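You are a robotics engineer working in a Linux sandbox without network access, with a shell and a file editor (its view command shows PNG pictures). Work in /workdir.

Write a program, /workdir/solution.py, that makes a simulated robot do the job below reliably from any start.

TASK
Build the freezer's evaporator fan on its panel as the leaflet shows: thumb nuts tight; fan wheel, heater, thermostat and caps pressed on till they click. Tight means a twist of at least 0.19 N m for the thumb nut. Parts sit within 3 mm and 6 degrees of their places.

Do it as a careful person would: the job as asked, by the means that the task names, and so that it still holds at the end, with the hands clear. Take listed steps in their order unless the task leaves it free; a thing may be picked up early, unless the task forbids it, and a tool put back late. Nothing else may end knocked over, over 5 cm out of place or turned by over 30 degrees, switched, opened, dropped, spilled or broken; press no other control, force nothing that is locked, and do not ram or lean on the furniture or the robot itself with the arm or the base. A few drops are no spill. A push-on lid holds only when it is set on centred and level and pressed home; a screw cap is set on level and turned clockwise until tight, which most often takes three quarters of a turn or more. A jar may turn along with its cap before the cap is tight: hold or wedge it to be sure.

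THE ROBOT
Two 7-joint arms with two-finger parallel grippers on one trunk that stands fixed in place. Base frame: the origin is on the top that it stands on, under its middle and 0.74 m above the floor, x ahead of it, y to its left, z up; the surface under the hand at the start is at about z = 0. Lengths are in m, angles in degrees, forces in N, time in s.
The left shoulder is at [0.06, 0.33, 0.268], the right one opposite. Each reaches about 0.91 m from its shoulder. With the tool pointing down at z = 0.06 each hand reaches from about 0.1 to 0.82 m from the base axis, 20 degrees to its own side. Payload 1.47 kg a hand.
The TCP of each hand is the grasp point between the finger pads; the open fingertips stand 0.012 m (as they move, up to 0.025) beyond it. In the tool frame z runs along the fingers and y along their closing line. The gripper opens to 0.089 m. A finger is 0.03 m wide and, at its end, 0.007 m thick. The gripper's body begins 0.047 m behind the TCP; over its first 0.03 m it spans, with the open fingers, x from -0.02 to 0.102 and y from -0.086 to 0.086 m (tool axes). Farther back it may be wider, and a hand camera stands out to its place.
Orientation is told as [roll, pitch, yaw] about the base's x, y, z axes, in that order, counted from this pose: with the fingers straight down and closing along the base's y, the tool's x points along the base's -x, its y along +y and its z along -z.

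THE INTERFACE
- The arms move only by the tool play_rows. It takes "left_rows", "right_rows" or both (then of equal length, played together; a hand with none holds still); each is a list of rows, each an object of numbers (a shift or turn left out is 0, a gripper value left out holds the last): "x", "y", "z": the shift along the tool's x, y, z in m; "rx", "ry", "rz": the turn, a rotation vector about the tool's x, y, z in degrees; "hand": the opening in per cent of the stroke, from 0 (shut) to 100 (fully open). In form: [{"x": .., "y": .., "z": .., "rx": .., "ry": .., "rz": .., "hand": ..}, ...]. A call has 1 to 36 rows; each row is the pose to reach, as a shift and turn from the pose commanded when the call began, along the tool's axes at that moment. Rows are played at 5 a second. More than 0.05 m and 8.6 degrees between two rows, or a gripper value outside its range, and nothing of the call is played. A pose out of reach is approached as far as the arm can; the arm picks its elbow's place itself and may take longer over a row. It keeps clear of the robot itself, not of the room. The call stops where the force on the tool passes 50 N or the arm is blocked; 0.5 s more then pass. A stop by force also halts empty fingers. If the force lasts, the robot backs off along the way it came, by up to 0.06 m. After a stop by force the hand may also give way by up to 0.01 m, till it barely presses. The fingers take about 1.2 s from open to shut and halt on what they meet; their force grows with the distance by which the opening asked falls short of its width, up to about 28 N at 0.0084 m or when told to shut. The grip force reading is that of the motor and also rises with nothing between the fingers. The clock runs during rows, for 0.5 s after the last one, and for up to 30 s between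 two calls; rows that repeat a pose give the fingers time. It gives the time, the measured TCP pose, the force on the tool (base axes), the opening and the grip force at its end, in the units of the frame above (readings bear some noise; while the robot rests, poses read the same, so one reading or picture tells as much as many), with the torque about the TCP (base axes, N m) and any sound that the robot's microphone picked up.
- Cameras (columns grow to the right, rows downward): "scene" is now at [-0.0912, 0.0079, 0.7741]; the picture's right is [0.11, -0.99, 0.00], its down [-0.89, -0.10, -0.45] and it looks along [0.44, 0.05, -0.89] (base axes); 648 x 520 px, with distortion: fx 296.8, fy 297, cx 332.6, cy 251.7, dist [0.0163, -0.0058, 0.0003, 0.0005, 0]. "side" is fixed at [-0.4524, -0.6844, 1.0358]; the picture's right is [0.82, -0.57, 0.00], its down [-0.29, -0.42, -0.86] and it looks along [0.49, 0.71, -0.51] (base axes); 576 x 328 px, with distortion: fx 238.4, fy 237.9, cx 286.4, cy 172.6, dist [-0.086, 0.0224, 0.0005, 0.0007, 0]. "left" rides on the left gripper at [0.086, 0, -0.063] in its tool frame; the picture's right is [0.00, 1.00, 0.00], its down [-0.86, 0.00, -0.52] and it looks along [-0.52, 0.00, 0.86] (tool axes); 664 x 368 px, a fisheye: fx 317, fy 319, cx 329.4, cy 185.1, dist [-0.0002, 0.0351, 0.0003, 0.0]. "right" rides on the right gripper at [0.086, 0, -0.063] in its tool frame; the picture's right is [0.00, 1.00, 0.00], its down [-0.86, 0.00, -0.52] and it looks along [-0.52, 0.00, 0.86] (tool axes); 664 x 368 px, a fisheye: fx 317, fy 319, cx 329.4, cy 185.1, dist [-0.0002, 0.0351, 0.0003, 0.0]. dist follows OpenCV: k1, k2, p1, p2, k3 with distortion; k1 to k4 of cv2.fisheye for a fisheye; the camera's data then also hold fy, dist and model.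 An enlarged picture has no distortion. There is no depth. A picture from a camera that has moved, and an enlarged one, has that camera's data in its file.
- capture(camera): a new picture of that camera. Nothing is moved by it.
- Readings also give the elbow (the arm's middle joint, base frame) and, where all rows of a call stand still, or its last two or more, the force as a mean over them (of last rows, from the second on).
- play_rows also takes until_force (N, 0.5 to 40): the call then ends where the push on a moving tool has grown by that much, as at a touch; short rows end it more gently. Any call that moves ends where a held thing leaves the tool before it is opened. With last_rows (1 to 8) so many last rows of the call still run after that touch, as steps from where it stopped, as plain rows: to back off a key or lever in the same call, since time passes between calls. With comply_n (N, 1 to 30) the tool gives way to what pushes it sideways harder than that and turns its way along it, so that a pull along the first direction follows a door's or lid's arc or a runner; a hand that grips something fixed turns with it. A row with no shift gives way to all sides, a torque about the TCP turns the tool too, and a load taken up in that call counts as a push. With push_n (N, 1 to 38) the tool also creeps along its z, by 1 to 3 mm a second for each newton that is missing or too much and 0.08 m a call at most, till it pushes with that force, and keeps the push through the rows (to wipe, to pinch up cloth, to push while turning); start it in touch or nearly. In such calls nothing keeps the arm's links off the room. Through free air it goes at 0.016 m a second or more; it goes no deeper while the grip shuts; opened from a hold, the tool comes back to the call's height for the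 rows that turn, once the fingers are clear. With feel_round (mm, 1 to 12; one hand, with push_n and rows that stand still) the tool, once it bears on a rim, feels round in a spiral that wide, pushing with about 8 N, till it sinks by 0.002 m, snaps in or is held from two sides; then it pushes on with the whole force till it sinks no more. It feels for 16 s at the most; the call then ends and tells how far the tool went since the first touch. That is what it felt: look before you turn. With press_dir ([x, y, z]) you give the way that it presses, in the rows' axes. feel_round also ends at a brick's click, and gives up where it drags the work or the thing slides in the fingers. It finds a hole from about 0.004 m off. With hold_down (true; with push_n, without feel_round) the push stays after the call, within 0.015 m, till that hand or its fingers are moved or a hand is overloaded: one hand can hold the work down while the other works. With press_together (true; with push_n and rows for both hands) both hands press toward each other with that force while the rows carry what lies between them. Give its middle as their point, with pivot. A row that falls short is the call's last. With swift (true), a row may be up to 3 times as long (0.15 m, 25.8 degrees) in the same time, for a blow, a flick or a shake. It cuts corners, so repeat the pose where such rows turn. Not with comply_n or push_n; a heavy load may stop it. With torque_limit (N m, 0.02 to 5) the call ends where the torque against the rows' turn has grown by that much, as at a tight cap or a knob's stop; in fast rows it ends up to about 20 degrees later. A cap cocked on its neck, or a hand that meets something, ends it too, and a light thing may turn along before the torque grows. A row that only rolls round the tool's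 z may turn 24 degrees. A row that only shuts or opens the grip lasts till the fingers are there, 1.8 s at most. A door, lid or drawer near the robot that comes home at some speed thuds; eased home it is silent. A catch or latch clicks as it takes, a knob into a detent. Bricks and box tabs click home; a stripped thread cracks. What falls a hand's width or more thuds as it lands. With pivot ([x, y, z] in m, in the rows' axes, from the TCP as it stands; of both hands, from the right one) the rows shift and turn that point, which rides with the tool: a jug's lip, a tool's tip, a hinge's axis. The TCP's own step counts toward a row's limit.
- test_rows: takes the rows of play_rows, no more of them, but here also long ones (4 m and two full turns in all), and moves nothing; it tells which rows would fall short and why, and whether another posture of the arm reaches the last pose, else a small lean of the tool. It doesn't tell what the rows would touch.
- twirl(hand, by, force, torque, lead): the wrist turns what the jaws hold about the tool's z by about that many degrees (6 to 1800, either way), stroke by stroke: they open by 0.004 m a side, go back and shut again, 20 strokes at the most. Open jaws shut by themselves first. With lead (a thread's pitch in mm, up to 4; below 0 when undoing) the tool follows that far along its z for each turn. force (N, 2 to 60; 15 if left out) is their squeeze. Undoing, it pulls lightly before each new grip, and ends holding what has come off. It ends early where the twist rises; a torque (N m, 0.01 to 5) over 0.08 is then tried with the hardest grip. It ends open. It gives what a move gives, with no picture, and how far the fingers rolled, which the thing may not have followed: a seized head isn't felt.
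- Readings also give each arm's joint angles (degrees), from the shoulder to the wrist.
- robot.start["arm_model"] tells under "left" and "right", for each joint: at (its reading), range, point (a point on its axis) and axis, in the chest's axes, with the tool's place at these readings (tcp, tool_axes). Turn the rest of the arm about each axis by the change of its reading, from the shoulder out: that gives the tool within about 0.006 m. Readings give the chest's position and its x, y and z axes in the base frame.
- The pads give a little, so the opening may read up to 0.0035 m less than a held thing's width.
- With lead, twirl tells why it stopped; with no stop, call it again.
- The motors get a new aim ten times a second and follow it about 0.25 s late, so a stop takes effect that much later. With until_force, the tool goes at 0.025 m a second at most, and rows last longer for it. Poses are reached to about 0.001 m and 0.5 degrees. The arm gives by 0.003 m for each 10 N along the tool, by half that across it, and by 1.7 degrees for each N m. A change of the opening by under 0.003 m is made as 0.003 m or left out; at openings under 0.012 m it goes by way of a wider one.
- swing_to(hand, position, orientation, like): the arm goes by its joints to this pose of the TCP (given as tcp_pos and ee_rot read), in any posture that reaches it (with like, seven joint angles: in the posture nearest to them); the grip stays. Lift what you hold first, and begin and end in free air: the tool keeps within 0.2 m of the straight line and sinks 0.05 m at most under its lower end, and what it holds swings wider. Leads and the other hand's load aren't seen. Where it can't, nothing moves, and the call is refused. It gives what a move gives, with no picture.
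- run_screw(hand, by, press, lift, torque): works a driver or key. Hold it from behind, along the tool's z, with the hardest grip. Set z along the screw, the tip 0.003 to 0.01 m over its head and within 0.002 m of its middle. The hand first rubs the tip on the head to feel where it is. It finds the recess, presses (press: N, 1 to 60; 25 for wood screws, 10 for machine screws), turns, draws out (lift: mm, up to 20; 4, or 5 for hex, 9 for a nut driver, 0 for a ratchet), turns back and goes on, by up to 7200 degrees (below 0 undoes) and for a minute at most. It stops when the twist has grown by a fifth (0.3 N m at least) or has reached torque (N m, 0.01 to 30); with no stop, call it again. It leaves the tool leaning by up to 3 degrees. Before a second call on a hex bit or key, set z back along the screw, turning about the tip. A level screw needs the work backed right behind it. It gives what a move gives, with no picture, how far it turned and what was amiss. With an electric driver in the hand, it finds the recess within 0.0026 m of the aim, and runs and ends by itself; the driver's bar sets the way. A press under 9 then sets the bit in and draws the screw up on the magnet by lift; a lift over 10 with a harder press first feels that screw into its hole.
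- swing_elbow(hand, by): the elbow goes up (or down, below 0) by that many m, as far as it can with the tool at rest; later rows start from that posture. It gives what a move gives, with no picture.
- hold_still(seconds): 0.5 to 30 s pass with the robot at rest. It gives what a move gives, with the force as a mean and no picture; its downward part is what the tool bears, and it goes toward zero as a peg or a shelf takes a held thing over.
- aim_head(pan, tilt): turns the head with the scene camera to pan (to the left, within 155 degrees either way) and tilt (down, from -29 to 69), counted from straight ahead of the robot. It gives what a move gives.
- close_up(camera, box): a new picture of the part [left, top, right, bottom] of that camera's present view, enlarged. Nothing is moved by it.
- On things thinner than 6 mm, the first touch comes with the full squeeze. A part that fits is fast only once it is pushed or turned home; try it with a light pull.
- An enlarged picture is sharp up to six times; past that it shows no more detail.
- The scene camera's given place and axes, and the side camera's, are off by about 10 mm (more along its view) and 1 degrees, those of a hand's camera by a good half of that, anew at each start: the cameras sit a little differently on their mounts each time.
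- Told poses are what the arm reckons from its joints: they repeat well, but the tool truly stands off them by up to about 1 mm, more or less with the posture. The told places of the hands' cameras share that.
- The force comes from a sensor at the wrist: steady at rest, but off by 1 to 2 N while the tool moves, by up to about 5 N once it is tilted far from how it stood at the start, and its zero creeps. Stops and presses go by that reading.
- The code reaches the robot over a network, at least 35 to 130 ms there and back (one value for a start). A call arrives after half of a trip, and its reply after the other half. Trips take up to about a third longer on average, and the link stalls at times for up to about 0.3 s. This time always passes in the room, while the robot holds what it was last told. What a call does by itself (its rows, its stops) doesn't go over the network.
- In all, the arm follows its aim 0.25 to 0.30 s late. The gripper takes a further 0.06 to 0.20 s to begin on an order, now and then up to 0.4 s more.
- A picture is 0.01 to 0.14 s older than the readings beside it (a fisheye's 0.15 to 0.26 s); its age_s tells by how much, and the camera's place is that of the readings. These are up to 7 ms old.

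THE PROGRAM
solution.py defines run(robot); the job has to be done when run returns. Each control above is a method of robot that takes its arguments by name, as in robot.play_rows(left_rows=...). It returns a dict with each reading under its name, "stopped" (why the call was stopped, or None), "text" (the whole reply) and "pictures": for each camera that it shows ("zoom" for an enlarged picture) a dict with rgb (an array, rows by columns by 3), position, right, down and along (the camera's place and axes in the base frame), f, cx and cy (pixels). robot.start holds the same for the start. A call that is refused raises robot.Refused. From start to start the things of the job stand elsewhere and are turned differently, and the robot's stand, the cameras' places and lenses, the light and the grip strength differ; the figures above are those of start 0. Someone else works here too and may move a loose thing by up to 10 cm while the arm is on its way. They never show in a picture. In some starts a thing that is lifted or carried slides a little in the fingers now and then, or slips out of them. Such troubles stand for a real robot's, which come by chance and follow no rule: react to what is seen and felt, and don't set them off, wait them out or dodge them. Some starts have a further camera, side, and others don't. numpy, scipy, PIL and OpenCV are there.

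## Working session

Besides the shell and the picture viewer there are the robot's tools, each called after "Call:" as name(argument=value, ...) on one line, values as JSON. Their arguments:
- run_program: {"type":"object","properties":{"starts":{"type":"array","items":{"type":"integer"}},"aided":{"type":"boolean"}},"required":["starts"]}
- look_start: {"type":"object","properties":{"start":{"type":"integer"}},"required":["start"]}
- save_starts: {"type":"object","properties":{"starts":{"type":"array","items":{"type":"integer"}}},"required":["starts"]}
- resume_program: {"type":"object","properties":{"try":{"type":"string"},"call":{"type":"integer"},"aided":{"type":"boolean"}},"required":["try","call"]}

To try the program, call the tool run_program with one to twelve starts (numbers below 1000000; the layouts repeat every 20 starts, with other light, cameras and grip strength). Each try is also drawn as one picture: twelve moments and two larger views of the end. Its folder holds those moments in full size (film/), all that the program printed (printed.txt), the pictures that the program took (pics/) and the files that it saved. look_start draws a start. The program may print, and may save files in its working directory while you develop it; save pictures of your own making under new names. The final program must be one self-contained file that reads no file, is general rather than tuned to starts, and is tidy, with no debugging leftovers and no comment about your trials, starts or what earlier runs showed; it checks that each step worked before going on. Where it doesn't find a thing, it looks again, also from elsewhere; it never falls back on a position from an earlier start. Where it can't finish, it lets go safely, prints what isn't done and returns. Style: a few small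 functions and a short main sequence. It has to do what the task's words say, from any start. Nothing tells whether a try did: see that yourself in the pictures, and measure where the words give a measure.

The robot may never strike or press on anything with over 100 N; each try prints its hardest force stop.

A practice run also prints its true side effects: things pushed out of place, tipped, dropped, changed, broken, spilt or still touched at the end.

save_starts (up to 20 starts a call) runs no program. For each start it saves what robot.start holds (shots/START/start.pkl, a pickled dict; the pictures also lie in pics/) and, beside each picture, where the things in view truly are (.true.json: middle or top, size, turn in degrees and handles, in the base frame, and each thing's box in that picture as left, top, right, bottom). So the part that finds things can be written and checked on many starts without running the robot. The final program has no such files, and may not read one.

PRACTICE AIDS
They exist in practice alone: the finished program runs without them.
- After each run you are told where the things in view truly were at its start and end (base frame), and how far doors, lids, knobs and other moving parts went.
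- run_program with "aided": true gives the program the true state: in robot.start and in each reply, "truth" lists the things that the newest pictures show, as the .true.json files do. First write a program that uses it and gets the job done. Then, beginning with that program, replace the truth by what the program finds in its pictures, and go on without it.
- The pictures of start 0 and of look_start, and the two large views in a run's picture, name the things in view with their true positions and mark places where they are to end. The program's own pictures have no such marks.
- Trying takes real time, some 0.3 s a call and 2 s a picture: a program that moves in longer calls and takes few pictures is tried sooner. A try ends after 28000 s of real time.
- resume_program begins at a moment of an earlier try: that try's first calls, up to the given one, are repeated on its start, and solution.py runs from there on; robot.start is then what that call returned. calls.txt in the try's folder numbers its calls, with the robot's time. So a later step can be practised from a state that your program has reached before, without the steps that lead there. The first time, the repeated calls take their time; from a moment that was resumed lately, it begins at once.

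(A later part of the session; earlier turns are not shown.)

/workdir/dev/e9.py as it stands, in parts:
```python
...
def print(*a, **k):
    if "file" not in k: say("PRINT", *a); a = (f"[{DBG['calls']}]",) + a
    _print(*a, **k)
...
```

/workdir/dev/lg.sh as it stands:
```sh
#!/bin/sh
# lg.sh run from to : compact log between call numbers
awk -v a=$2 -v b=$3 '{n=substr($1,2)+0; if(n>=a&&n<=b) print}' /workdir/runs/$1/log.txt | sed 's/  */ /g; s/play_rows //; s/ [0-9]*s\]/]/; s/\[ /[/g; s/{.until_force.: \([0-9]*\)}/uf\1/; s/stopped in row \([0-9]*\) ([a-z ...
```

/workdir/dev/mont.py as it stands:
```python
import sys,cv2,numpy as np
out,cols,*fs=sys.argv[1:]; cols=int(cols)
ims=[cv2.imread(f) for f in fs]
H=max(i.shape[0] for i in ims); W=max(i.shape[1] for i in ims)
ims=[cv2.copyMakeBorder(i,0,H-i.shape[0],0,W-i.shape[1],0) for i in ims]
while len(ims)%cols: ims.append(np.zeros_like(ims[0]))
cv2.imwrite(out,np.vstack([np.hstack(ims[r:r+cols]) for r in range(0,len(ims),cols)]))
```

```bash
cd /workdir; grep -n "=====\|PRINT\|SEATED\|HEIGHT" runs/024_start1/log.txt | cut -c1-160; dev/lg.sh 024_start1 95 150 170
```

```text
35:[24 79s] ===== 0 spacer
58:[49 125s] HEIGHT spacer 1.05
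63:[53 128s] SEATED spacer [-1.08 -1.11 -0.32 -0.55  0.89  0.  ] tool [-1.55  0.02  0.32]
65:[54 130s] ===== 1 spacer
88:[79 166s] HEIGHT spacer 1.55
93:[83 169s] SEATED spacer [ 0.57 -0.24  1.36 -0.07  0.2  -0.  ] tool [ 0.49  0.39 -1.36]
95:[84 172s] ===== 2 bush
120:[111 207s] HEIGHT bush -0.21
125:[115 213s] SEATED bush [ 0.49  0.23  2.02  1.49 -0.75  0.  ] tool [ 0.54  0.16 -2.01]
127:[116 216s] ===== 3 motor
232:[223 362s] HEIGHT motor 12.86
233:[223 362s] PRINT motor: the part does not go on
260:[255 495s] PRINT Stopped: no motor was found. Not put on: motor, bush, strap, thumb nut, thumb nut, fan wheel, thermostat, heater, grommet, grommet, grommet
[95] [374.9 386.7 245.1] [0.0, -0.1, -135.1] F [0.3, -0.2, 0.2] gap 23.8 
[96] swing_to [211.1 41.5 245.3] [-1.1, 0.0, -166.5] F [0.3, -0.1, 0.1] gap 23.8 [60 -28 3 140 1 69 75]
[98] fit bush 0.97/335 [211.13 41.81 214.44 0.29 0.11 -31.4 ] d [-0.06 0.04 -0.07 0.06 0.06 0. ]
[99] fit P 0.75/647 [210.52 44.01 0.4 0.56 0.13 13.78] d [-0.01 -0.04 0.43 -0.03 0.02 0.01]
[100] [210.4 43.7 75.9] [-1.3, 0.0, -166.6] F [0.4, -0.4, 0.2] gap 23.8 
[101] fit bush 0.90/302 [209.96 44.06 44.67 0.36 0.52 -31.49] d [-0.34 -0.03 -0.27 -0.02 0.32 0.01]
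[102] fit P 0.84/373 [211.09 42.58 -0.32 0.19 0.06 13.29] d [0.57 -1.43 -0.72 -0.36 -0.11 -0.49]
[103] [211.7 42.9 52.9] [-0.7, 0.5, -166.6] F [0.3, -0.2, 0.2] gap 23.8 
[104] fit bush 0.92/63 [210.48 42.86 20.74 -0.02 0.68 -31.48] d [-1.03 -0.13 -0.83 0.15 0.88 0.01]
[105] fit bush 0.93/43 [211.6 43.03 21.56 -0.1 -0.33 -31.5 ] d [0.09 0.04 0. -0.2 -0.06 -0. ]
[106] fit P 0.78/241 [211.43 42.39 0.05 0.1 0.1 13.31] d [0.34 -0.19 0.38 -0.1 0.02 0.02]
[107] uf6 [212.4 42.9 50.6] [-0.7, 0.9, -166.6] F [0.3, -0.2, 0.4] gap 23.8 
[108] uf6 [212.2 42.4 46.1] [-0.6, 0.9, -166.6] F [-0.4, -0.8, 1.6] gap 23.8 
[109] uf6 [212.6 42.4 43.5] [-0.7, 0.9, -166.5] F [0.0, 0.2, 2.8] gap 23.8 
[110] fit bush 1.00/21 [212.06 40.89 11.94 0.6 -0.69 -31.39] d [0.56 -1.5 0.71 0.14 -1.08 -0.02]
[111] fit bush 1.00/15 [209.16 41.12 10.19 5.61 -9.52 -31.39] d [-2.35 -1.27 -1.04 2.54 -10.81 -0.13]
[111] HEIGHT bush -0.21
[112] [212.4 42.6 42.2] [-0.7, 0.9, -166.6] F [0.3, -0.5, 0.2] gap 35.1 
[113] [212.5 42.8 68. ] [-0.6, 0.9, -166.6] F [0.3, -0.2, 0.1] gap 35.1 
[114] fit P 0.71/308 [211.3 42.32 0.05 0.06 0.11 13.31] d [-0.13 -0.07 0. -0.04 0.01 -0. ]
[115] fit bush 0.64/141 [211.86 42.25 14.07 1.26 -1.02 -31.69] d [0.54 -0.06 2.01 0.87 -1.43 -0. ]
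[115] SEATED bush [0.49 0.23 2.02 1.49 -0.75 0. ] tool [0.54 0.16 -2.01]
[116] [212.8 42.9 244.6] [-0.6, 0.9, -166.6] F [0.3, 0.0, 0.0] gap 35.1 
[116] ===== 3 motor
[117] swing_to [395.6 301.3 245.2] [0.2, -0.1, 90.5] F [0.3, -0.3, 0.3] gap 35.1 [6 -26 -1 139 0 68 -84]
[120] [395.5 301.2 245. ] [0.3, -0.1, 90.5] F [0.3, -0.2, 0.2] gap 20.3 
[121] [396.2 302. 109.9] [0.0, -0.2, 90.6] F [0.1, -0.2, 0.3] gap 20.3 
[122] fit motor 0.71/658 [395.68 302.69 6.62 -0.04 0. -89.69] d [-0.41 0.78 -0.31 0.02 0.02 0.01]
[123] uf6 [395.8 303.2 69.9] [0.0, -0.2, 90.6] F [0.3, -0.2, 0.4] gap 20.3 
[124] [395.8 303.2 70. ] [0.0, -0.2, 90.0] F [0.1, -0.3, 0.6] gap 9.0 
[125] fit motor 0.78/445 [395.64 303.14 6.68 -0.05 -0.01 -89.92] d [-0.04 0.44 0.07 -0.02 0. -0.22]
[126] [395.7 302.1 89.6] [0.1, -0.2, 90.1] F [0.2, -0.1, -3.6] gap 9.0 
[127] [394.9 302.8 245.2] [0.1, -0.1, 90.0] F [0.3, -0.1, -3.5] gap 9.0 
[128] swing_to [211.2 42.8 245.2] [0.0, -0.1, -166.8] F [0.3, -0.1, -3.4] gap 9.0 [65 -29 -2 142 -1 68 76]
[130] fit motor 0.32/449 [210.46 41.59 179.95 -0.66 0.3 14.39] d [-0.9 -1.09 -1.87 -0.69 0.37 1.1 ]
[131] fit motor 0.57/412 [210.26 41.77 175.76 -0.41 -0.49 13.2 ] d [-1.09 -0.9 -6.05 -0.36 -0.38 -0.08]
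[132] fit P 0.75/506 [210.72 42.49 -0.24 0.12 0.02 13.29] d [0.03 -0.05 0.81 -0.06 -0.01 0.05]
[133] [212.1 42.8 123.5] [-0.6, -0.6, -166.9] F [0.2, -0.3, -3.7] gap 9.0 
[134] fit motor 0.53/493 [211.48 41.69 55.06 -0.63 -0.37 13.74] d [1.12 -0.65 1.05 -0.7 -0.54 0.64]
[135] fit P 0.83/419 [211.09 42.36 0.15 0.09 0.04 13.26] d [0.37 -0.13 0.39 -0.03 0.02 -0.03]
[136] [212. 42.9 99.4] [-1.3, -1.1, -167.4] F [0.3, -0.3, -3.5] gap 9.0 
[137] fit motor 0.55/481 [210.37 42.28 30.97 -0.22 0.64 13.14] d [-0.17 -0.19 0.07 -0.28 0.4 -0.09]
[138] fit P 0.88/341 [211. 42.4 -0.26 0.11 0.1 13.24] d [-0.09 0.04 -0.41 0.02 0.06 -0.02]
[139] uf6 [211.8 42.6 96.9] [-1.6, -0.6, -167.3] F [-0.8, 0.1, -1.0] gap 9.0 
[140] uf6 [211.9 42.8 90.6] [-1.6, -0.5, -167.3] F [0.2, 0.0, -3.4] gap 9.0 
[141] uf6 [211.9 42.8 89.8] [-1.6, -0.4, -167.3] F [0.3, 1.1, -0.1] gap 9.0 
[142] uf6 [212.1 42. 88.6] [-1.6, -0.5, -167.3] F [0.3, -0.5, -2.2] gap 9.0 r6 TOUCH
[143] [211.7 43. 97.7] [-1.6, -0.5, -167.4] F [0.0, -0.3, -3.8] gap 9.0 
[144] fit motor 0.69/471 [212.56 43.29 30.32 -0.27 -1.7 14.79] d [1.92 0.41 1.13 -0.2 -1.8 1.66]
[145] fit P 0.87/338 [211.11 42.57 -0.03 0.12 0.09 13.24] d [0.1 0.17 0.23 0.01 -0.01 -0. ]
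[146] uf6 [212.6 42.2 97.3] [-2.0, -2.1, -168.7] F [0.3, 0.3, 1.8] gap 9.0 
[147] uf6 [212.6 41.8 95.8] [-2.1, -2.2, -168.7] F [-0.1, -0.1, -2.8] gap 9.0 r4 TOUCH
[148] [212.4 42.2 97.8] [-1.9, -2.2, -169.2] F [0.1, -0.1, -3.6] gap 9.0 
[149] fit motor 0.67/465 [212.2 42.32 30.68 -0.46 -0.83 13.56] d [1.01 -0.11 0.32 -0.24 -0.88 0.58]
[150] fit P 0.84/346 [211.29 41.94 0.21 0.04 0.06 13.31] d [0.18 -0.63 0.24 -0.08 -0.03 0.06]
```

View /workdir/start0/pics/000_scene.png

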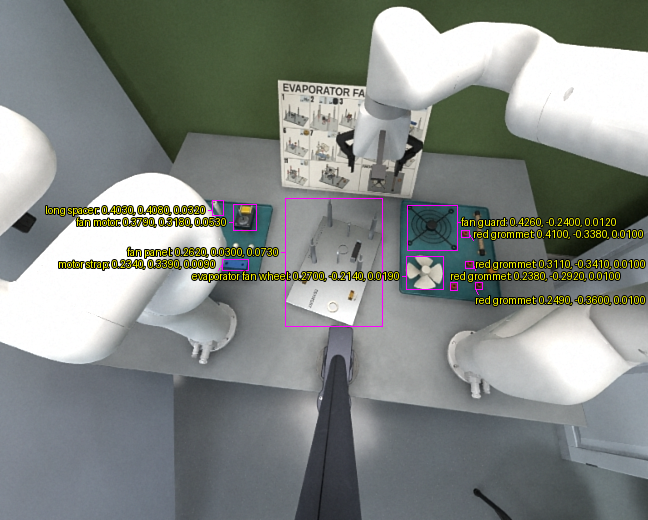

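```bash
cd /workdir; R=runs/024_start1; python3 dev/mont.py viz/m.jpg 3 $R/v0101.jpg $R/v0104.jpg $R/v0105.jpg $R/v0110.jpg $R/v0114.jpg $R/v0115.jpg; python3 -c "
import cv2; print(cv2.imread('viz/m.jpg').shape)"
```

```text
(1328, 1992, 3)
```

View /workdir/viz/m.jpg

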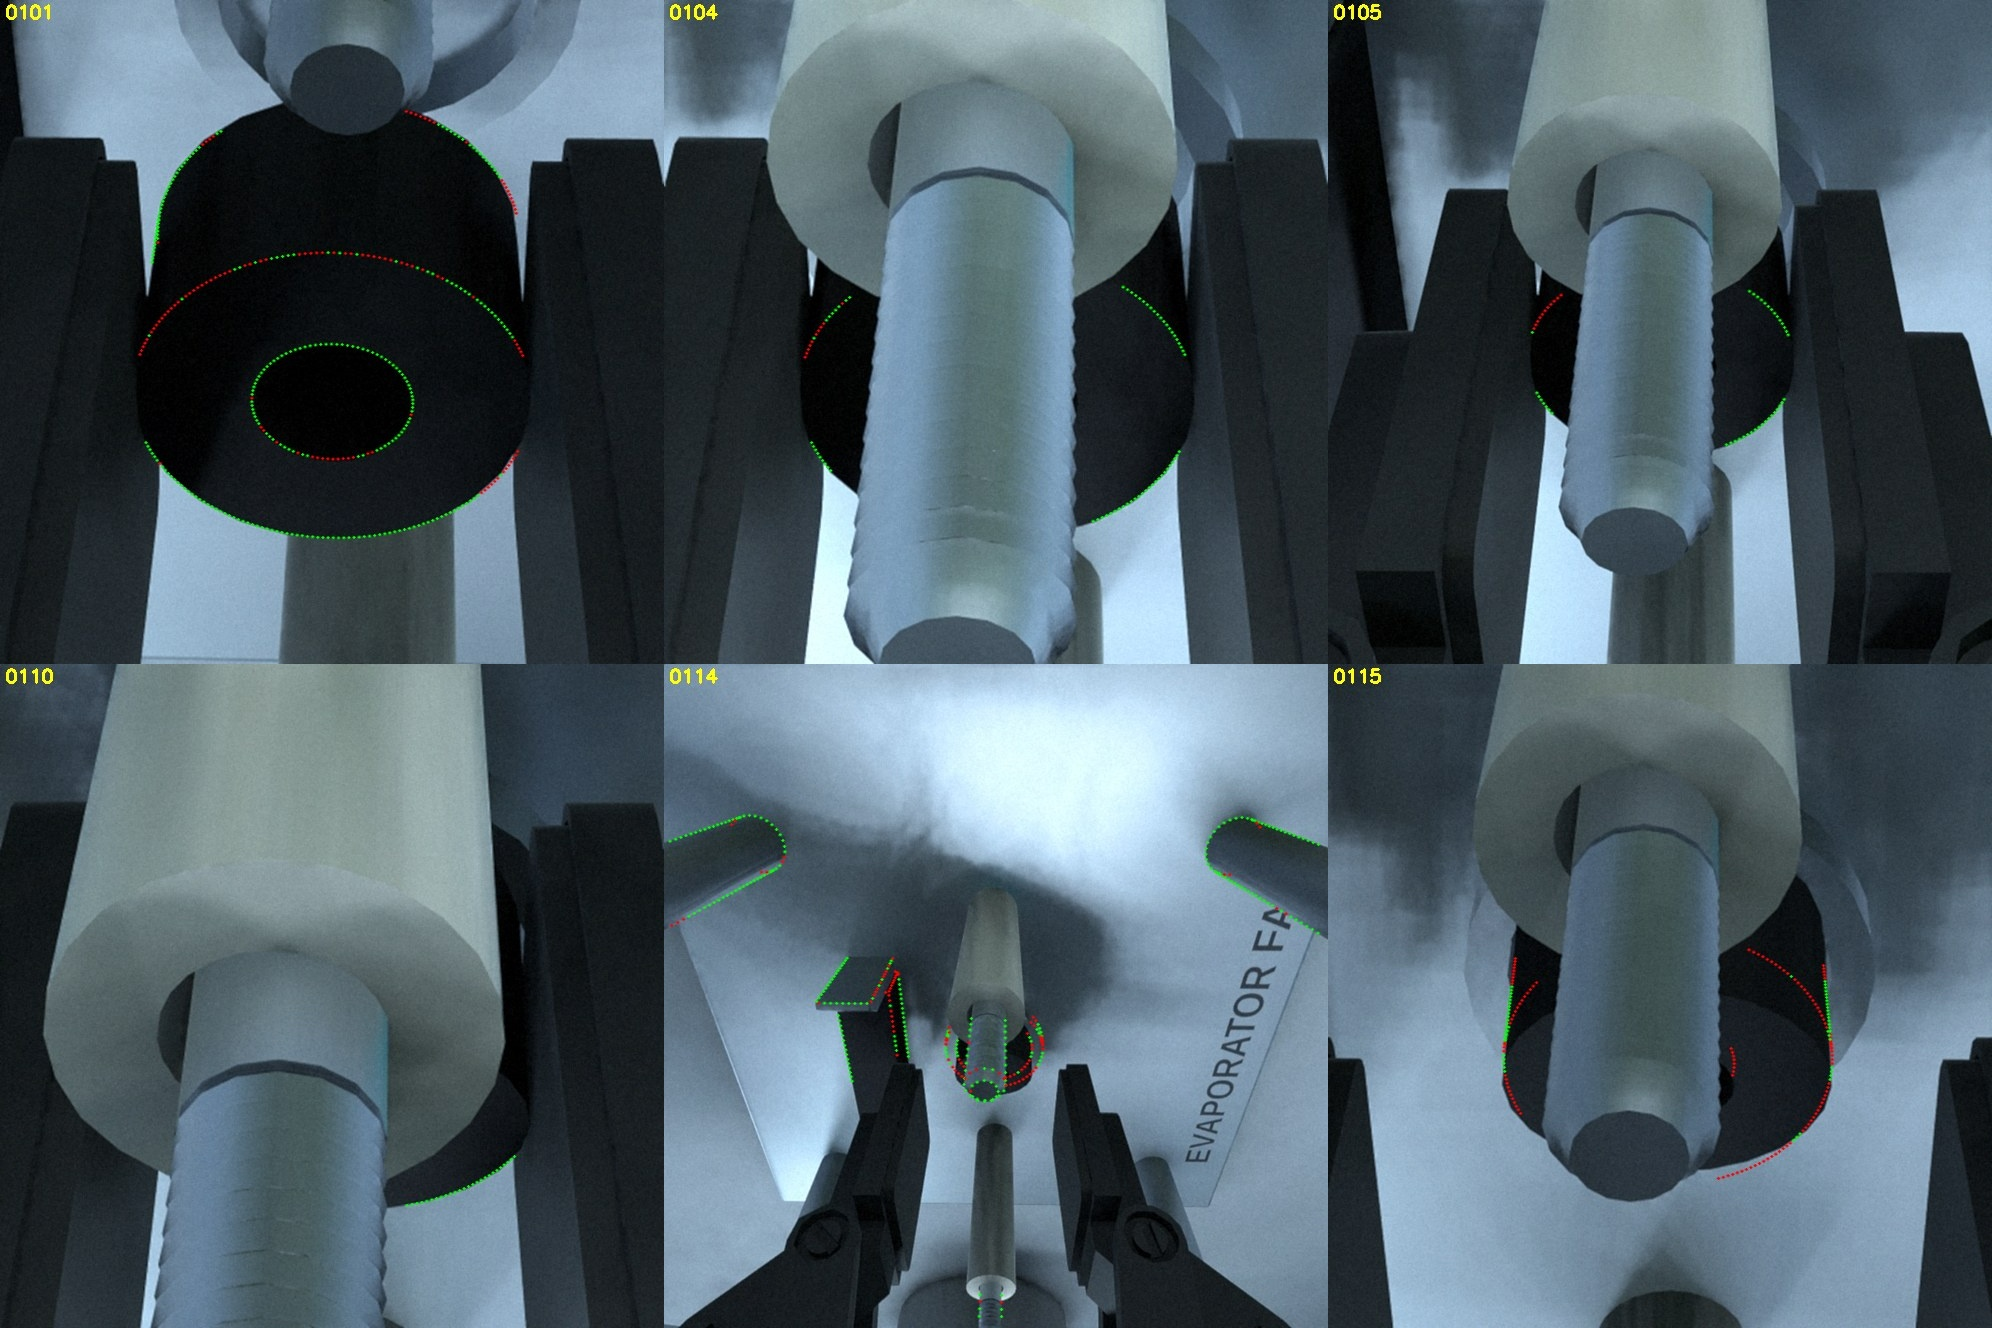

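```bash
cd /workdir; R=runs/024_start1; python3 dev/mont.py viz/m.jpg 3 $R/v0125.jpg $R/v0131.jpg $R/v0137.jpg $R/v0144.jpg $R/v0149.jpg $R/v0150.jpg; python3 -c "
import cv2; a=cv2.imread('viz/m.jpg'); cv2.imwrite('viz/m.jpg',cv2.resize(a,None,fx=.75,fy=.75,interpolation=cv2.INTER_AREA))"; dev/lg.sh 024_start1 215 256 140
```

```text
[215] uf6 [216.7 43.1 88.8] [-2.1, -14.2, 179.8] F [0.5, -1.0, -2.3] gap 9.0 
[216] uf6 [216.8 42.7 88.4] [-2.1, -14.2, 179.8] F [0.0, -1.0, 1.4] gap 9.0 
[217] uf6 [216.8 43. 88.4] [-2.2, -14.2, 179.9] F [0.5, -0.6, -1.8] gap 9.0 r4 TOUCH
[218] [215.9 43.2 96.3] [-2.2, -14.2, -179.7] F [0.1, -0.2, -4.0] gap 9.0 
[219] fit motor 0.68/486 [209.65 42.9 29.96 -1.22 0.56 13.94] d [-0.01 -1.02 0.09 -1.37 0.25 0.65]
[220] fit P 0.80/354 [211.31 42.35 0.28 0.09 -0.01 13.22] d [0.03 0.13 0.4 0.05 -0.04 -0. ]
[221] uf6 [217.1 39.6 94.6] [-3.7, -13.9, -179.9] F [-0.7, -0.3, -1.8] gap 9.0 
[222] uf6 [217.5 39.5 94.3] [-3.6, -14.0, -179.8] F [-1.4, -0.7, -1.8] gap 9.0 r5 TOUCH
[223] [218.8 39.8 96.6] [-3.6, -13.4, 179.6] F [0.2, -0.2, -4.0] gap 9.0 
[223] HEIGHT motor 12.86
[223] PRINT motor: the part does not go on
[224] [217.9 40. 245. ] [-3.6, -13.5, 179.6] F [0.2, -0.2, -3.8] gap 9.0 
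[225] swing_to [393.3 297.7 245.1] [-3.5, -14.0, 77.1] F [0.4, -0.4, -3.7] gap 4.7 [-16 -34 26 144 1 62 -97]
[227] [393.1 297.3 97.3] [-3.5, -14.0, 77.2] F [0.5, -0.4, -3.6] gap 4.7 
[228] fit motor 0.27/503 [396.59 304.33 30.95 3.91 1.72 -89.65] d [0.94 1.37 0.06 3.39 -1.34 -0.22]
[229] fit motor 0.44/461 [397.2 305.58 30.42 8.3 3.87 -88.63] d [1.55 2.63 -0.47 7.57 -2.76 0.67]
[230] [393. 297.5 244.5] [-3.5, -13.8, 77.1] F [0.5, -0.3, -3.9] gap 4.7 
[231] swing_to [330. 330.2 245.3] [0.0, -0.2, 90.0] F [0.6, -0.2, -4.0] gap 4.7 [1 -42 -1 149 -1 72 -89]
[233] swing_to [329.8 460.1 245.2] [0.0, -0.2, 90.0] F [0.4, -0.2, -3.8] gap 4.7 [-23 -35 -2 145 -1 70 -114]
[234] NEW thumb nut 0.93/46 [317. 442.1 3.4] [151. 135. 52.] 129.0
[234] NEW bush 0.91/56 [375.1 445.4 3.6] [40. 49. 55.] 129.0
[234] NEW cap 0.92/65 [290.3 398.8 4.2] [238. 255. 254.] 129.0
[235] swing_to [329.8 199.4 245.1] [0.1, -0.1, 90.0] F [0.4, -0.2, -3.9] gap 4.7 [26 -35 0 145 0 70 -64]
[237] swing_to [420.1 330.5 244.8] [0.0, 0.2, -180.0] F [0.2, -0.1, -4.0] gap 4.7 [0 -22 0 136 0 66 0]
[238] NEW cap 0.75/57 [321.2 267.2 4.3] [231. 255. 255.] 116.0
[239] swing_to [299.7 419.9 244.8] [-0.1, 0.2, -90.0] F [-0.1, -0.5, -3.7] gap 4.7 [-21 -45 1 151 0 74 69]
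[240] NEW strap 0.67/136 [281. 351.8 3.6] [31. 40. 50.] 111.0
[240] NEW cap 0.73/63 [290.3 398.1 4. ] [197. 223. 230.] 111.0
[241] swing_to [240. 520.4 299.4] [-0.2, -0.1, 179.9] F [0.2, -0.4, -3.7] gap 4.7 [-48 -44 1 142 0 82 -47]
[242] swing_to [329.9 -229.3 245. ] [-0.2, -0.3, -89.8] F [0.0, 0.0, -0.2] gap 88.9 [21 -37 0 147 0 71 -69]
[244] swing_to [329.7 -110.6 245.2] [-0.2, -0.1, -90.0] F [0.1, 0.1, -0.6] gap 88.9 [38 -24 1 138 0 67 -51]
[246] swing_to [330.8 -360. 244.6] [0.0, 0.0, -89.9] F [0.0, 0.0, -0.4] gap 88.9 [-5 -41 -1 149 -1 72 -96]
[248] swing_to [420.4 -260.5 244.6] [0.2, -0.2, -180.0] F [0.0, -0.3, -0.2] gap 88.9 [10 -20 1 134 0 66 11]
[250] swing_to [299.7 -329.8 245.1] [0.2, -0.1, 89.9] F [0.2, -0.1, -0.3] gap 88.9 [-2 -49 1 153 1 76 89]
[252] swing_to [330.6 58.8 245.1] [0.0, 0.1, 90.0] F [0.0, -0.2, -0.1] gap 88.9 [53 0 2 114 0 66 145]
[253] NEW cap 0.88/51 [321.7 312.6 4.1] [206. 209. 206.] 115.0
[254] swing_to [330.4 60.1 244.6] [0.1, 0.0, -90.2] F [0.1, 0.2, -0.4] gap 88.9 [49 0 6 114 0 66 -34]
[255] PRINT Stopped: no motor was found. Not put on: motor, bush, strap, thumb nut, thumb nut, fan wheel, thermostat, heater, grommet, gromm
[256] swing_to [239.6 -520.6 299.3] [-0.3, 0.0, -179.8] F [0.0, 0.3, -1.0] gap 88.9 [-48 -43 0 141 1 82 -48]
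[256] END cpu 161
```

View /workdir/viz/m.jpg

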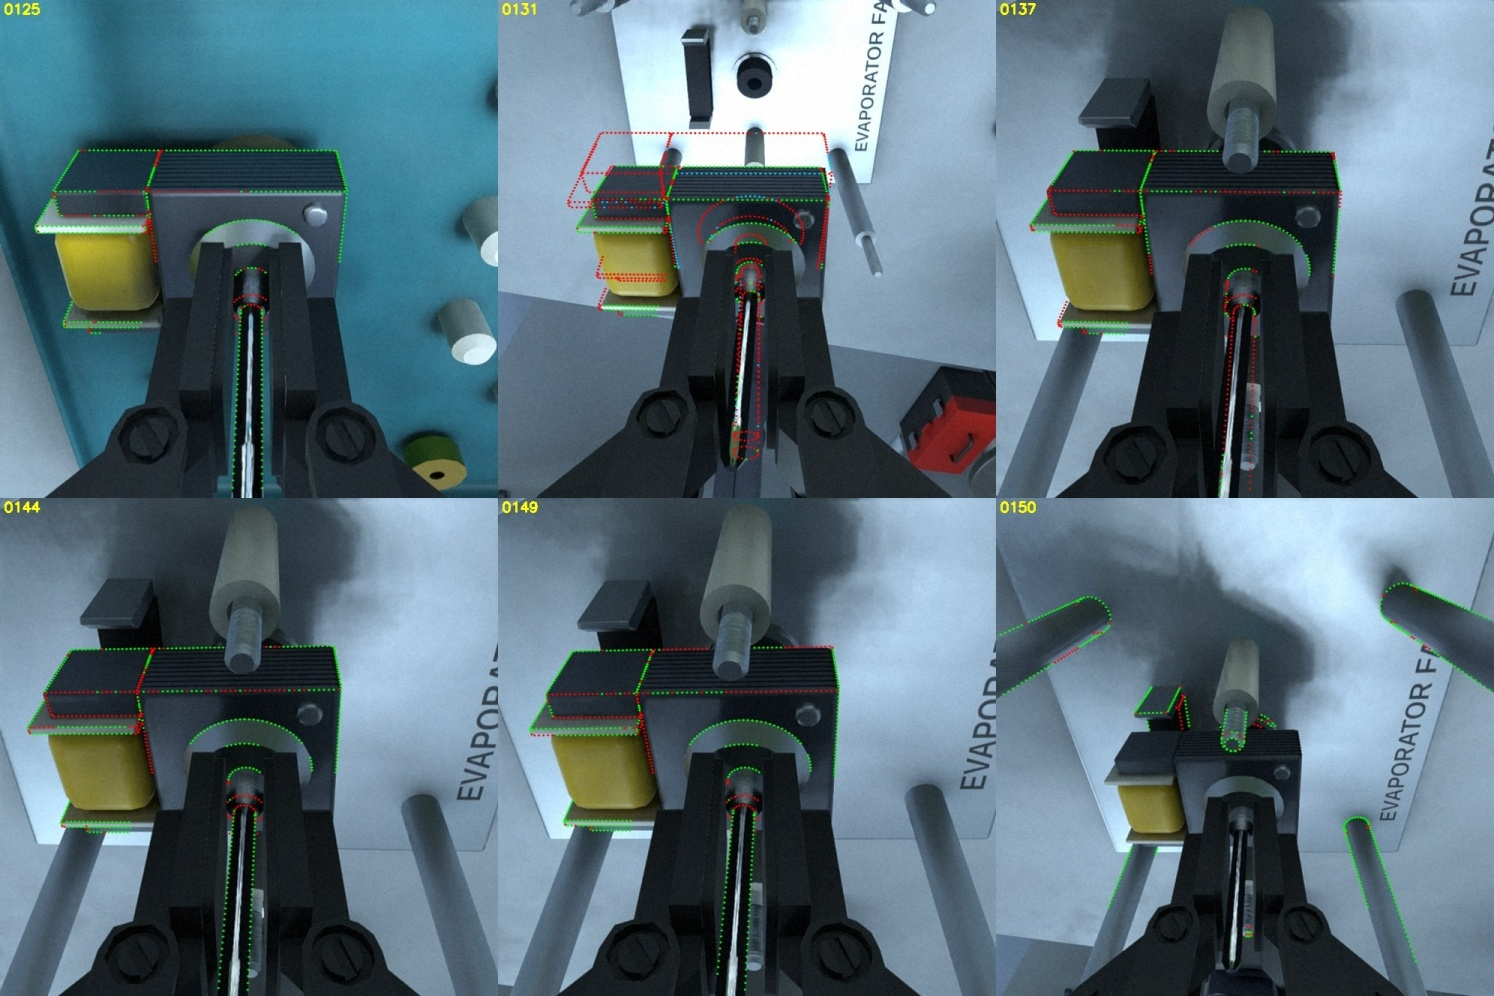

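```bash
cd /workdir; df -h . | tail -1; du -sh runs runs/024_start1 runs/024_start1/pics; grep -h "left the tool\|thud" runs/0*/log.txt | cut -c1-200 | head -20; grep -h "HEIGHT\|SEATED" runs/024*/log.txt | cut -c1-120
```

```text
/dev/vda        252G  2.5G   79G   3% /
943M	runs
[88 168s] play_rows left  [311.2 432.9  34.5] [0.0, 0.1, -165.1] F [0.3, -0.6, 0.1] gap 25.2  stopped in row 1 (left hand): the held thing left the tool; the commanded pose is now the measured one
[88 168s] play_rows left  [311.8 433.1  35.5] [0.1, 0.1, -165.0] F [0.1, -0.6, -0.1] gap 24.4  stopped in row 2 (left hand): the held thing left the tool; the commanded pose is now the measured one
[88 168s] play_rows left  [311.8 432.4  35.2] [0.1, 0.1, -164.9] F [0.1, -0.8, 0.0] gap 26.8  stopped in row 1 (left hand): the held thing left the tool
[147 238s] play_rows left  [318.9 375.8  35.4] [-0.1, 0.1, -165.1] F [0.1, -0.6, -0.2] gap 23.2  stopped in row 1 (left hand): the held thing left the tool
[446 1013s] play_rows right {'until_force': 6} [223.2 148.3 142.5] [-0.7, 0.0, -71.2] F [0.0, 0.1, 1.6] gap 14.9  stopped in row 9 (right hand): the held thing left the tool
[464 1038s] play_rows right  [ 250.2 -378.9   31.5] [0.1, 0.0, 75.0] F [0.2, -0.7, -0.2] gap 16.4  stopped in row 1 (right hand): the held thing left the tool
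[545 1152s] play_rows right  [ 238.3 -331.8   31.8] [0.0, 0.0, 29.9] F [0.0, -0.4, -0.2] gap 20.8  stopped in row 1 (right hand): the held thing left the tool
[123 226s] play_rows left  [324.8 437.4 244.7] [-0.2, -0.1, -164.9] F [0.5, 0.2, 0.2] gap 35.3  heard: thud
[49 129s] HEIGHT spacer 1.11
[53 132s] SEATED spacer [-0.48  0.19  0.21  0.15 -0.04  0.  ] tool [-0.2  -0.47 -0.21]
[79 167s] HEIGHT spacer 1.34
[83 170s] SEATED spacer [-0.13  0.14  0.82  0.02  0.01  0.  ] tool [-0.09 -0.17 -0.82]
[111 204s] HEIGHT bush -1.35
[115 208s] SEATED bush [ 0.32  0.22  1.36  3.4  -2.86 -0.  ] tool [ 0.39  0.06 -1.35]
[159 263s] HEIGHT bush 27.63
[49 125s] HEIGHT spacer 1.05
[53 128s] SEATED spacer [-1.08 -1.11 -0.32 -0.55  0.89  0.  ] tool [-1.55  0.02  0.32]
[79 166s] HEIGHT spacer 1.55
[83 169s] SEATED spacer [ 0.57 -0.24  1.36 -0.07  0.2  -0.  ] tool [ 0.49  0.39 -1.36]
[111 207s] HEIGHT bush -0.21
[115 213s] SEATED bush [ 0.49  0.23  2.02  1.49 -0.75  0.  ] tool [ 0.54  0.16 -2.01]
[223 362s] HEIGHT motor 12.86
[49 120s] HEIGHT spacer 0.93
[53 123s] SEATED spacer [-0.29  0.14  0.57  0.04 -0.03  0.  ] tool [-0.11 -0.3  -0.57]
[79 160s] HEIGHT spacer 1.08
[83 162s] SEATED spacer [ 0.12  0.04  0.68 -0.12 -0.11 -0.  ] tool [ 0.12 -0.05 -0.68]
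[49 124s] HEIGHT spacer 1.16
[53 127s] SEATED spacer [ 0.27 -0.07  0.89 -0.09  0.    0.  ] tool [ 0.14  0.24 -0.89]
[79 164s] HEIGHT spacer 1.23
[83 167s] SEATED spacer [ 0.08 -0.14  0.73  0.03  0.06  0.  ] tool [ 0.05  0.15 -0.73]
[274 482s] HEIGHT bush 13.21
```

```bash
cd /workdir; ls runs/024_start1/film; head -c 1500 runs/024_start1/calls.txt; ls start0/pics; ls viz | head -50
```

```text
00_0s.png
01_34s.png
02_69s.png
03_102s.png
04_123s.png
05_153s.png
06_186s.png
07_232s.png
08_275s.png
09_344s.png
10_411s.png
11_505s.png
1 3.6 s swing_to
2 10.2 s swing_to
3 10.6 s close_up
4 15.4 s swing_to
5 15.7 s close_up
6 19.9 s play_rows
7 20.3 s close_up
8 26.8 s play_rows
9 27.1 s close_up
10 33.6 s play_rows
11 34.0 s close_up
12 36.6 s swing_to
13 37.0 s close_up
14 56.4 s swing_to
15 59.4 s swing_to
16 59.9 s close_up
17 64.0 s play_rows
18 64.4 s close_up
19 68.8 s play_rows
20 69.2 s close_up
21 73.3 s play_rows
22 73.7 s close_up
23 78.8 s swing_to
24 79.1 s close_up
25 90.5 s swing_to
26 90.7 s test_rows
27 91.1 s close_up
28 93.5 s play_rows
29 95.2 s play_rows
30 95.6 s close_up
31 98.2 s play_rows
32 99.7 s play_rows
33 100.0 s close_up
34 101.6 s play_rows
35 103.5 s play_rows
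36 106.4 s swing_to
37 106.5 s test_rows
38 106.9 s close_up
39 107.3 s close_up
40 108.9 s play_rows
41 109.2 s close_up
42 109.7 s close_up
43 111.3 s play_rows
44 111.7 s close_up
45 112.1 s close_up
46 114.0 s play_rows
47 116.3 s play_rows
48 122.8 s play_rows
49 124.8 s play_rows
50 126.1 s play_rows
51 127.6 s play_rows
52 127.9 s close_up
53 128.4 s close_up
54 130.3 s play_rows
55 133.6 s swing_to
56 133.8 s test_rows
57 134.1 s close_up
58 135.3 s play_rows
59 137.0 s play_rows
60 137.3 s close_up
61 139.9 s play_rows
62 141.3 s play_rows
63 141.6 s close_up
64 143.2 s play_rows
65 145.1 s play_rows
66 147.8 s swing_to
67 147.9 s test_rows
68 148.3 s close_up
69 148.8 s close_up
70 150.3 s play_rows
71 150.7 s close_up
72 151.2 s close_up
73 152.8 s play_rows
74 153.2 s close_up
75 153.6 s close_up
76 155.5 000_left.json
000_left.png
000_right.json
000_right.png
000_scene.json
000_scene.png
000_side.json
000_side.png
a.png
b.png
leaf0.png
leaf1.png
m.jpg
m0.png
m1.png
```

```bash
cd /workdir; grep -l "thud" runs/0*/log.txt; for s in 2 4; do echo start $s; cat runs/024_start$s/printed.txt | cut -c1-100; done; dev/lg.sh 024_start4 105 126 150
```

```text
runs/024_start4/log.txt
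start 2
[111] bush: the part slipped out of the fingers
[127] bush: the part slipped out of the fingers
[144] bush: the part slipped out of the fingers
[161] bush: the part slipped out of the fingers
[178] bush: the part slipped out of the fingers
[195] bush: the part slipped out of the fingers
[212] bush: the part slipped out of the fingers
[229] bush: the part slipped out of the fingers
[229] Stopped: the bush could not be put on. Not put on: bush, motor, bush, strap, thumb nut, thumb 
start 4
[118] bush: the part slipped out of the fingers
[149] bush: the part slipped out of the fingers
[274] bush: the part does not go on
[306] Stopped: no bush was found. Not put on: bush, motor, bush, strap, thumb nut, thumb nut, fan wh
[105] fit bush 0.93/67 [373.08 87. 20.76 0.48 0.46 -123.5 ] d [-0.14 1.23 -1.27 0.47 -0.07 0. ]
[106] fit P 0.79/218 [373.23 85.56 0.04 0.13 -0.01 -78.6 ] d [-0.31 -0.28 0.02 0.07 0.04 0. ]
[107] uf6 [373.3 84.8 50.5] [-0.2, 0.4, 101.3] F [0.0, 0.4, 0.1] gap 23.4 
[108] uf6 [373.6 85. 45.2] [-0.2, 0.4, 101.3] F [-0.1, 1.1, 1.9] gap 23.4 
[109] uf6 [373.7 84.9 43.5] [-0.2, 0.4, 101.3] F [-0.2, 0.8, 2.9] gap 23.4 
[110] fit bush 0.89/27 [373.68 85.3 13.95 -0.39 -2.04 -123.49] d [0.2 -0.48 2.28 -1.62 -0.33 -0.01]
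[111] fit bush 1.00/19 [374.22 82.36 16.5 -0.04 -1.26 -123.49] d [0.73 -3.43 4.83 -0.92 -0.28 -0. ]
[112] [372.6 88.1 47.5] [0.2, -0.7, 101.3] F [0.4, 0.2, 0.1] gap 23.4 
[113] fit bush 0.54/54 [372.79 86.37 20.21 -0.14 -0.85 -123.5 ] d [-0.08 0.5 -0.43 -0.74 -0.37 0. ]
[114] fit bush 0.90/29 [372.01 89.98 16.73 -4.32 -15.28 -122.88] d [-0.86 4.11 -3.91 -12.76 -2.95 0.01]
[115] fit P 0.79/200 [372.94 85.92 0.01 0.13 0.08 -78.59] d [-0.29 0.36 -0.03 0.06 0.06 0.02]
[116] uf6 [374.5 80.5 44. ] [0.2, -12.1, 101.5] F [-0.6, 2.2, 1.5] gap 23.4 r15 TOUCH
[117] fit bush 0.00/0 [372.74 88.11 14.37 -0.25 -1.95 -123.32] d [0. 0. 0. 0. -0. -0.]
[118] fit bush 0.00/0 [371.64 93.69 25.21 3.28 9.76 -123.13] d [-1.1 5.58 10.84 9.8 2. -0.03]
[118] PRINT bush: the part slipped out of the fingers
[119] [375.7 77.1 245.1] [0.5, -13.1, 101.0] F [0.2, 0.1, -0.1] gap 23.4 
[120] swing_to [324.9 437.4 244.8] [-0.1, -0.1, -164.8] F [0.5, 0.1, 0.1] gap 23.4 [-21 -38 0 147 0 71 -6]
[123] [324.8 437.4 244.7] [-0.2, -0.1, -164.9] F [0.5, 0.2, 0.2] gap 35.3 heard: thud
[124] [324.2 436.8 74.4] [-0.1, -0.1, -164.9] F [0.2, 0.2, 0.1] gap 35.3 
[125] fit bush 1.00/351 [325.47 436.33 3.43 -0.01 -0.01 0. ] d [0.53 -0.95 -0.08 -0.01 -0.01 -0. ]
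[126] uf6 [324.9 436.3 34.5] [-0.1, -0.1, -165.0] F [0.1, 0.5, 0.3] gap 35.3 
```

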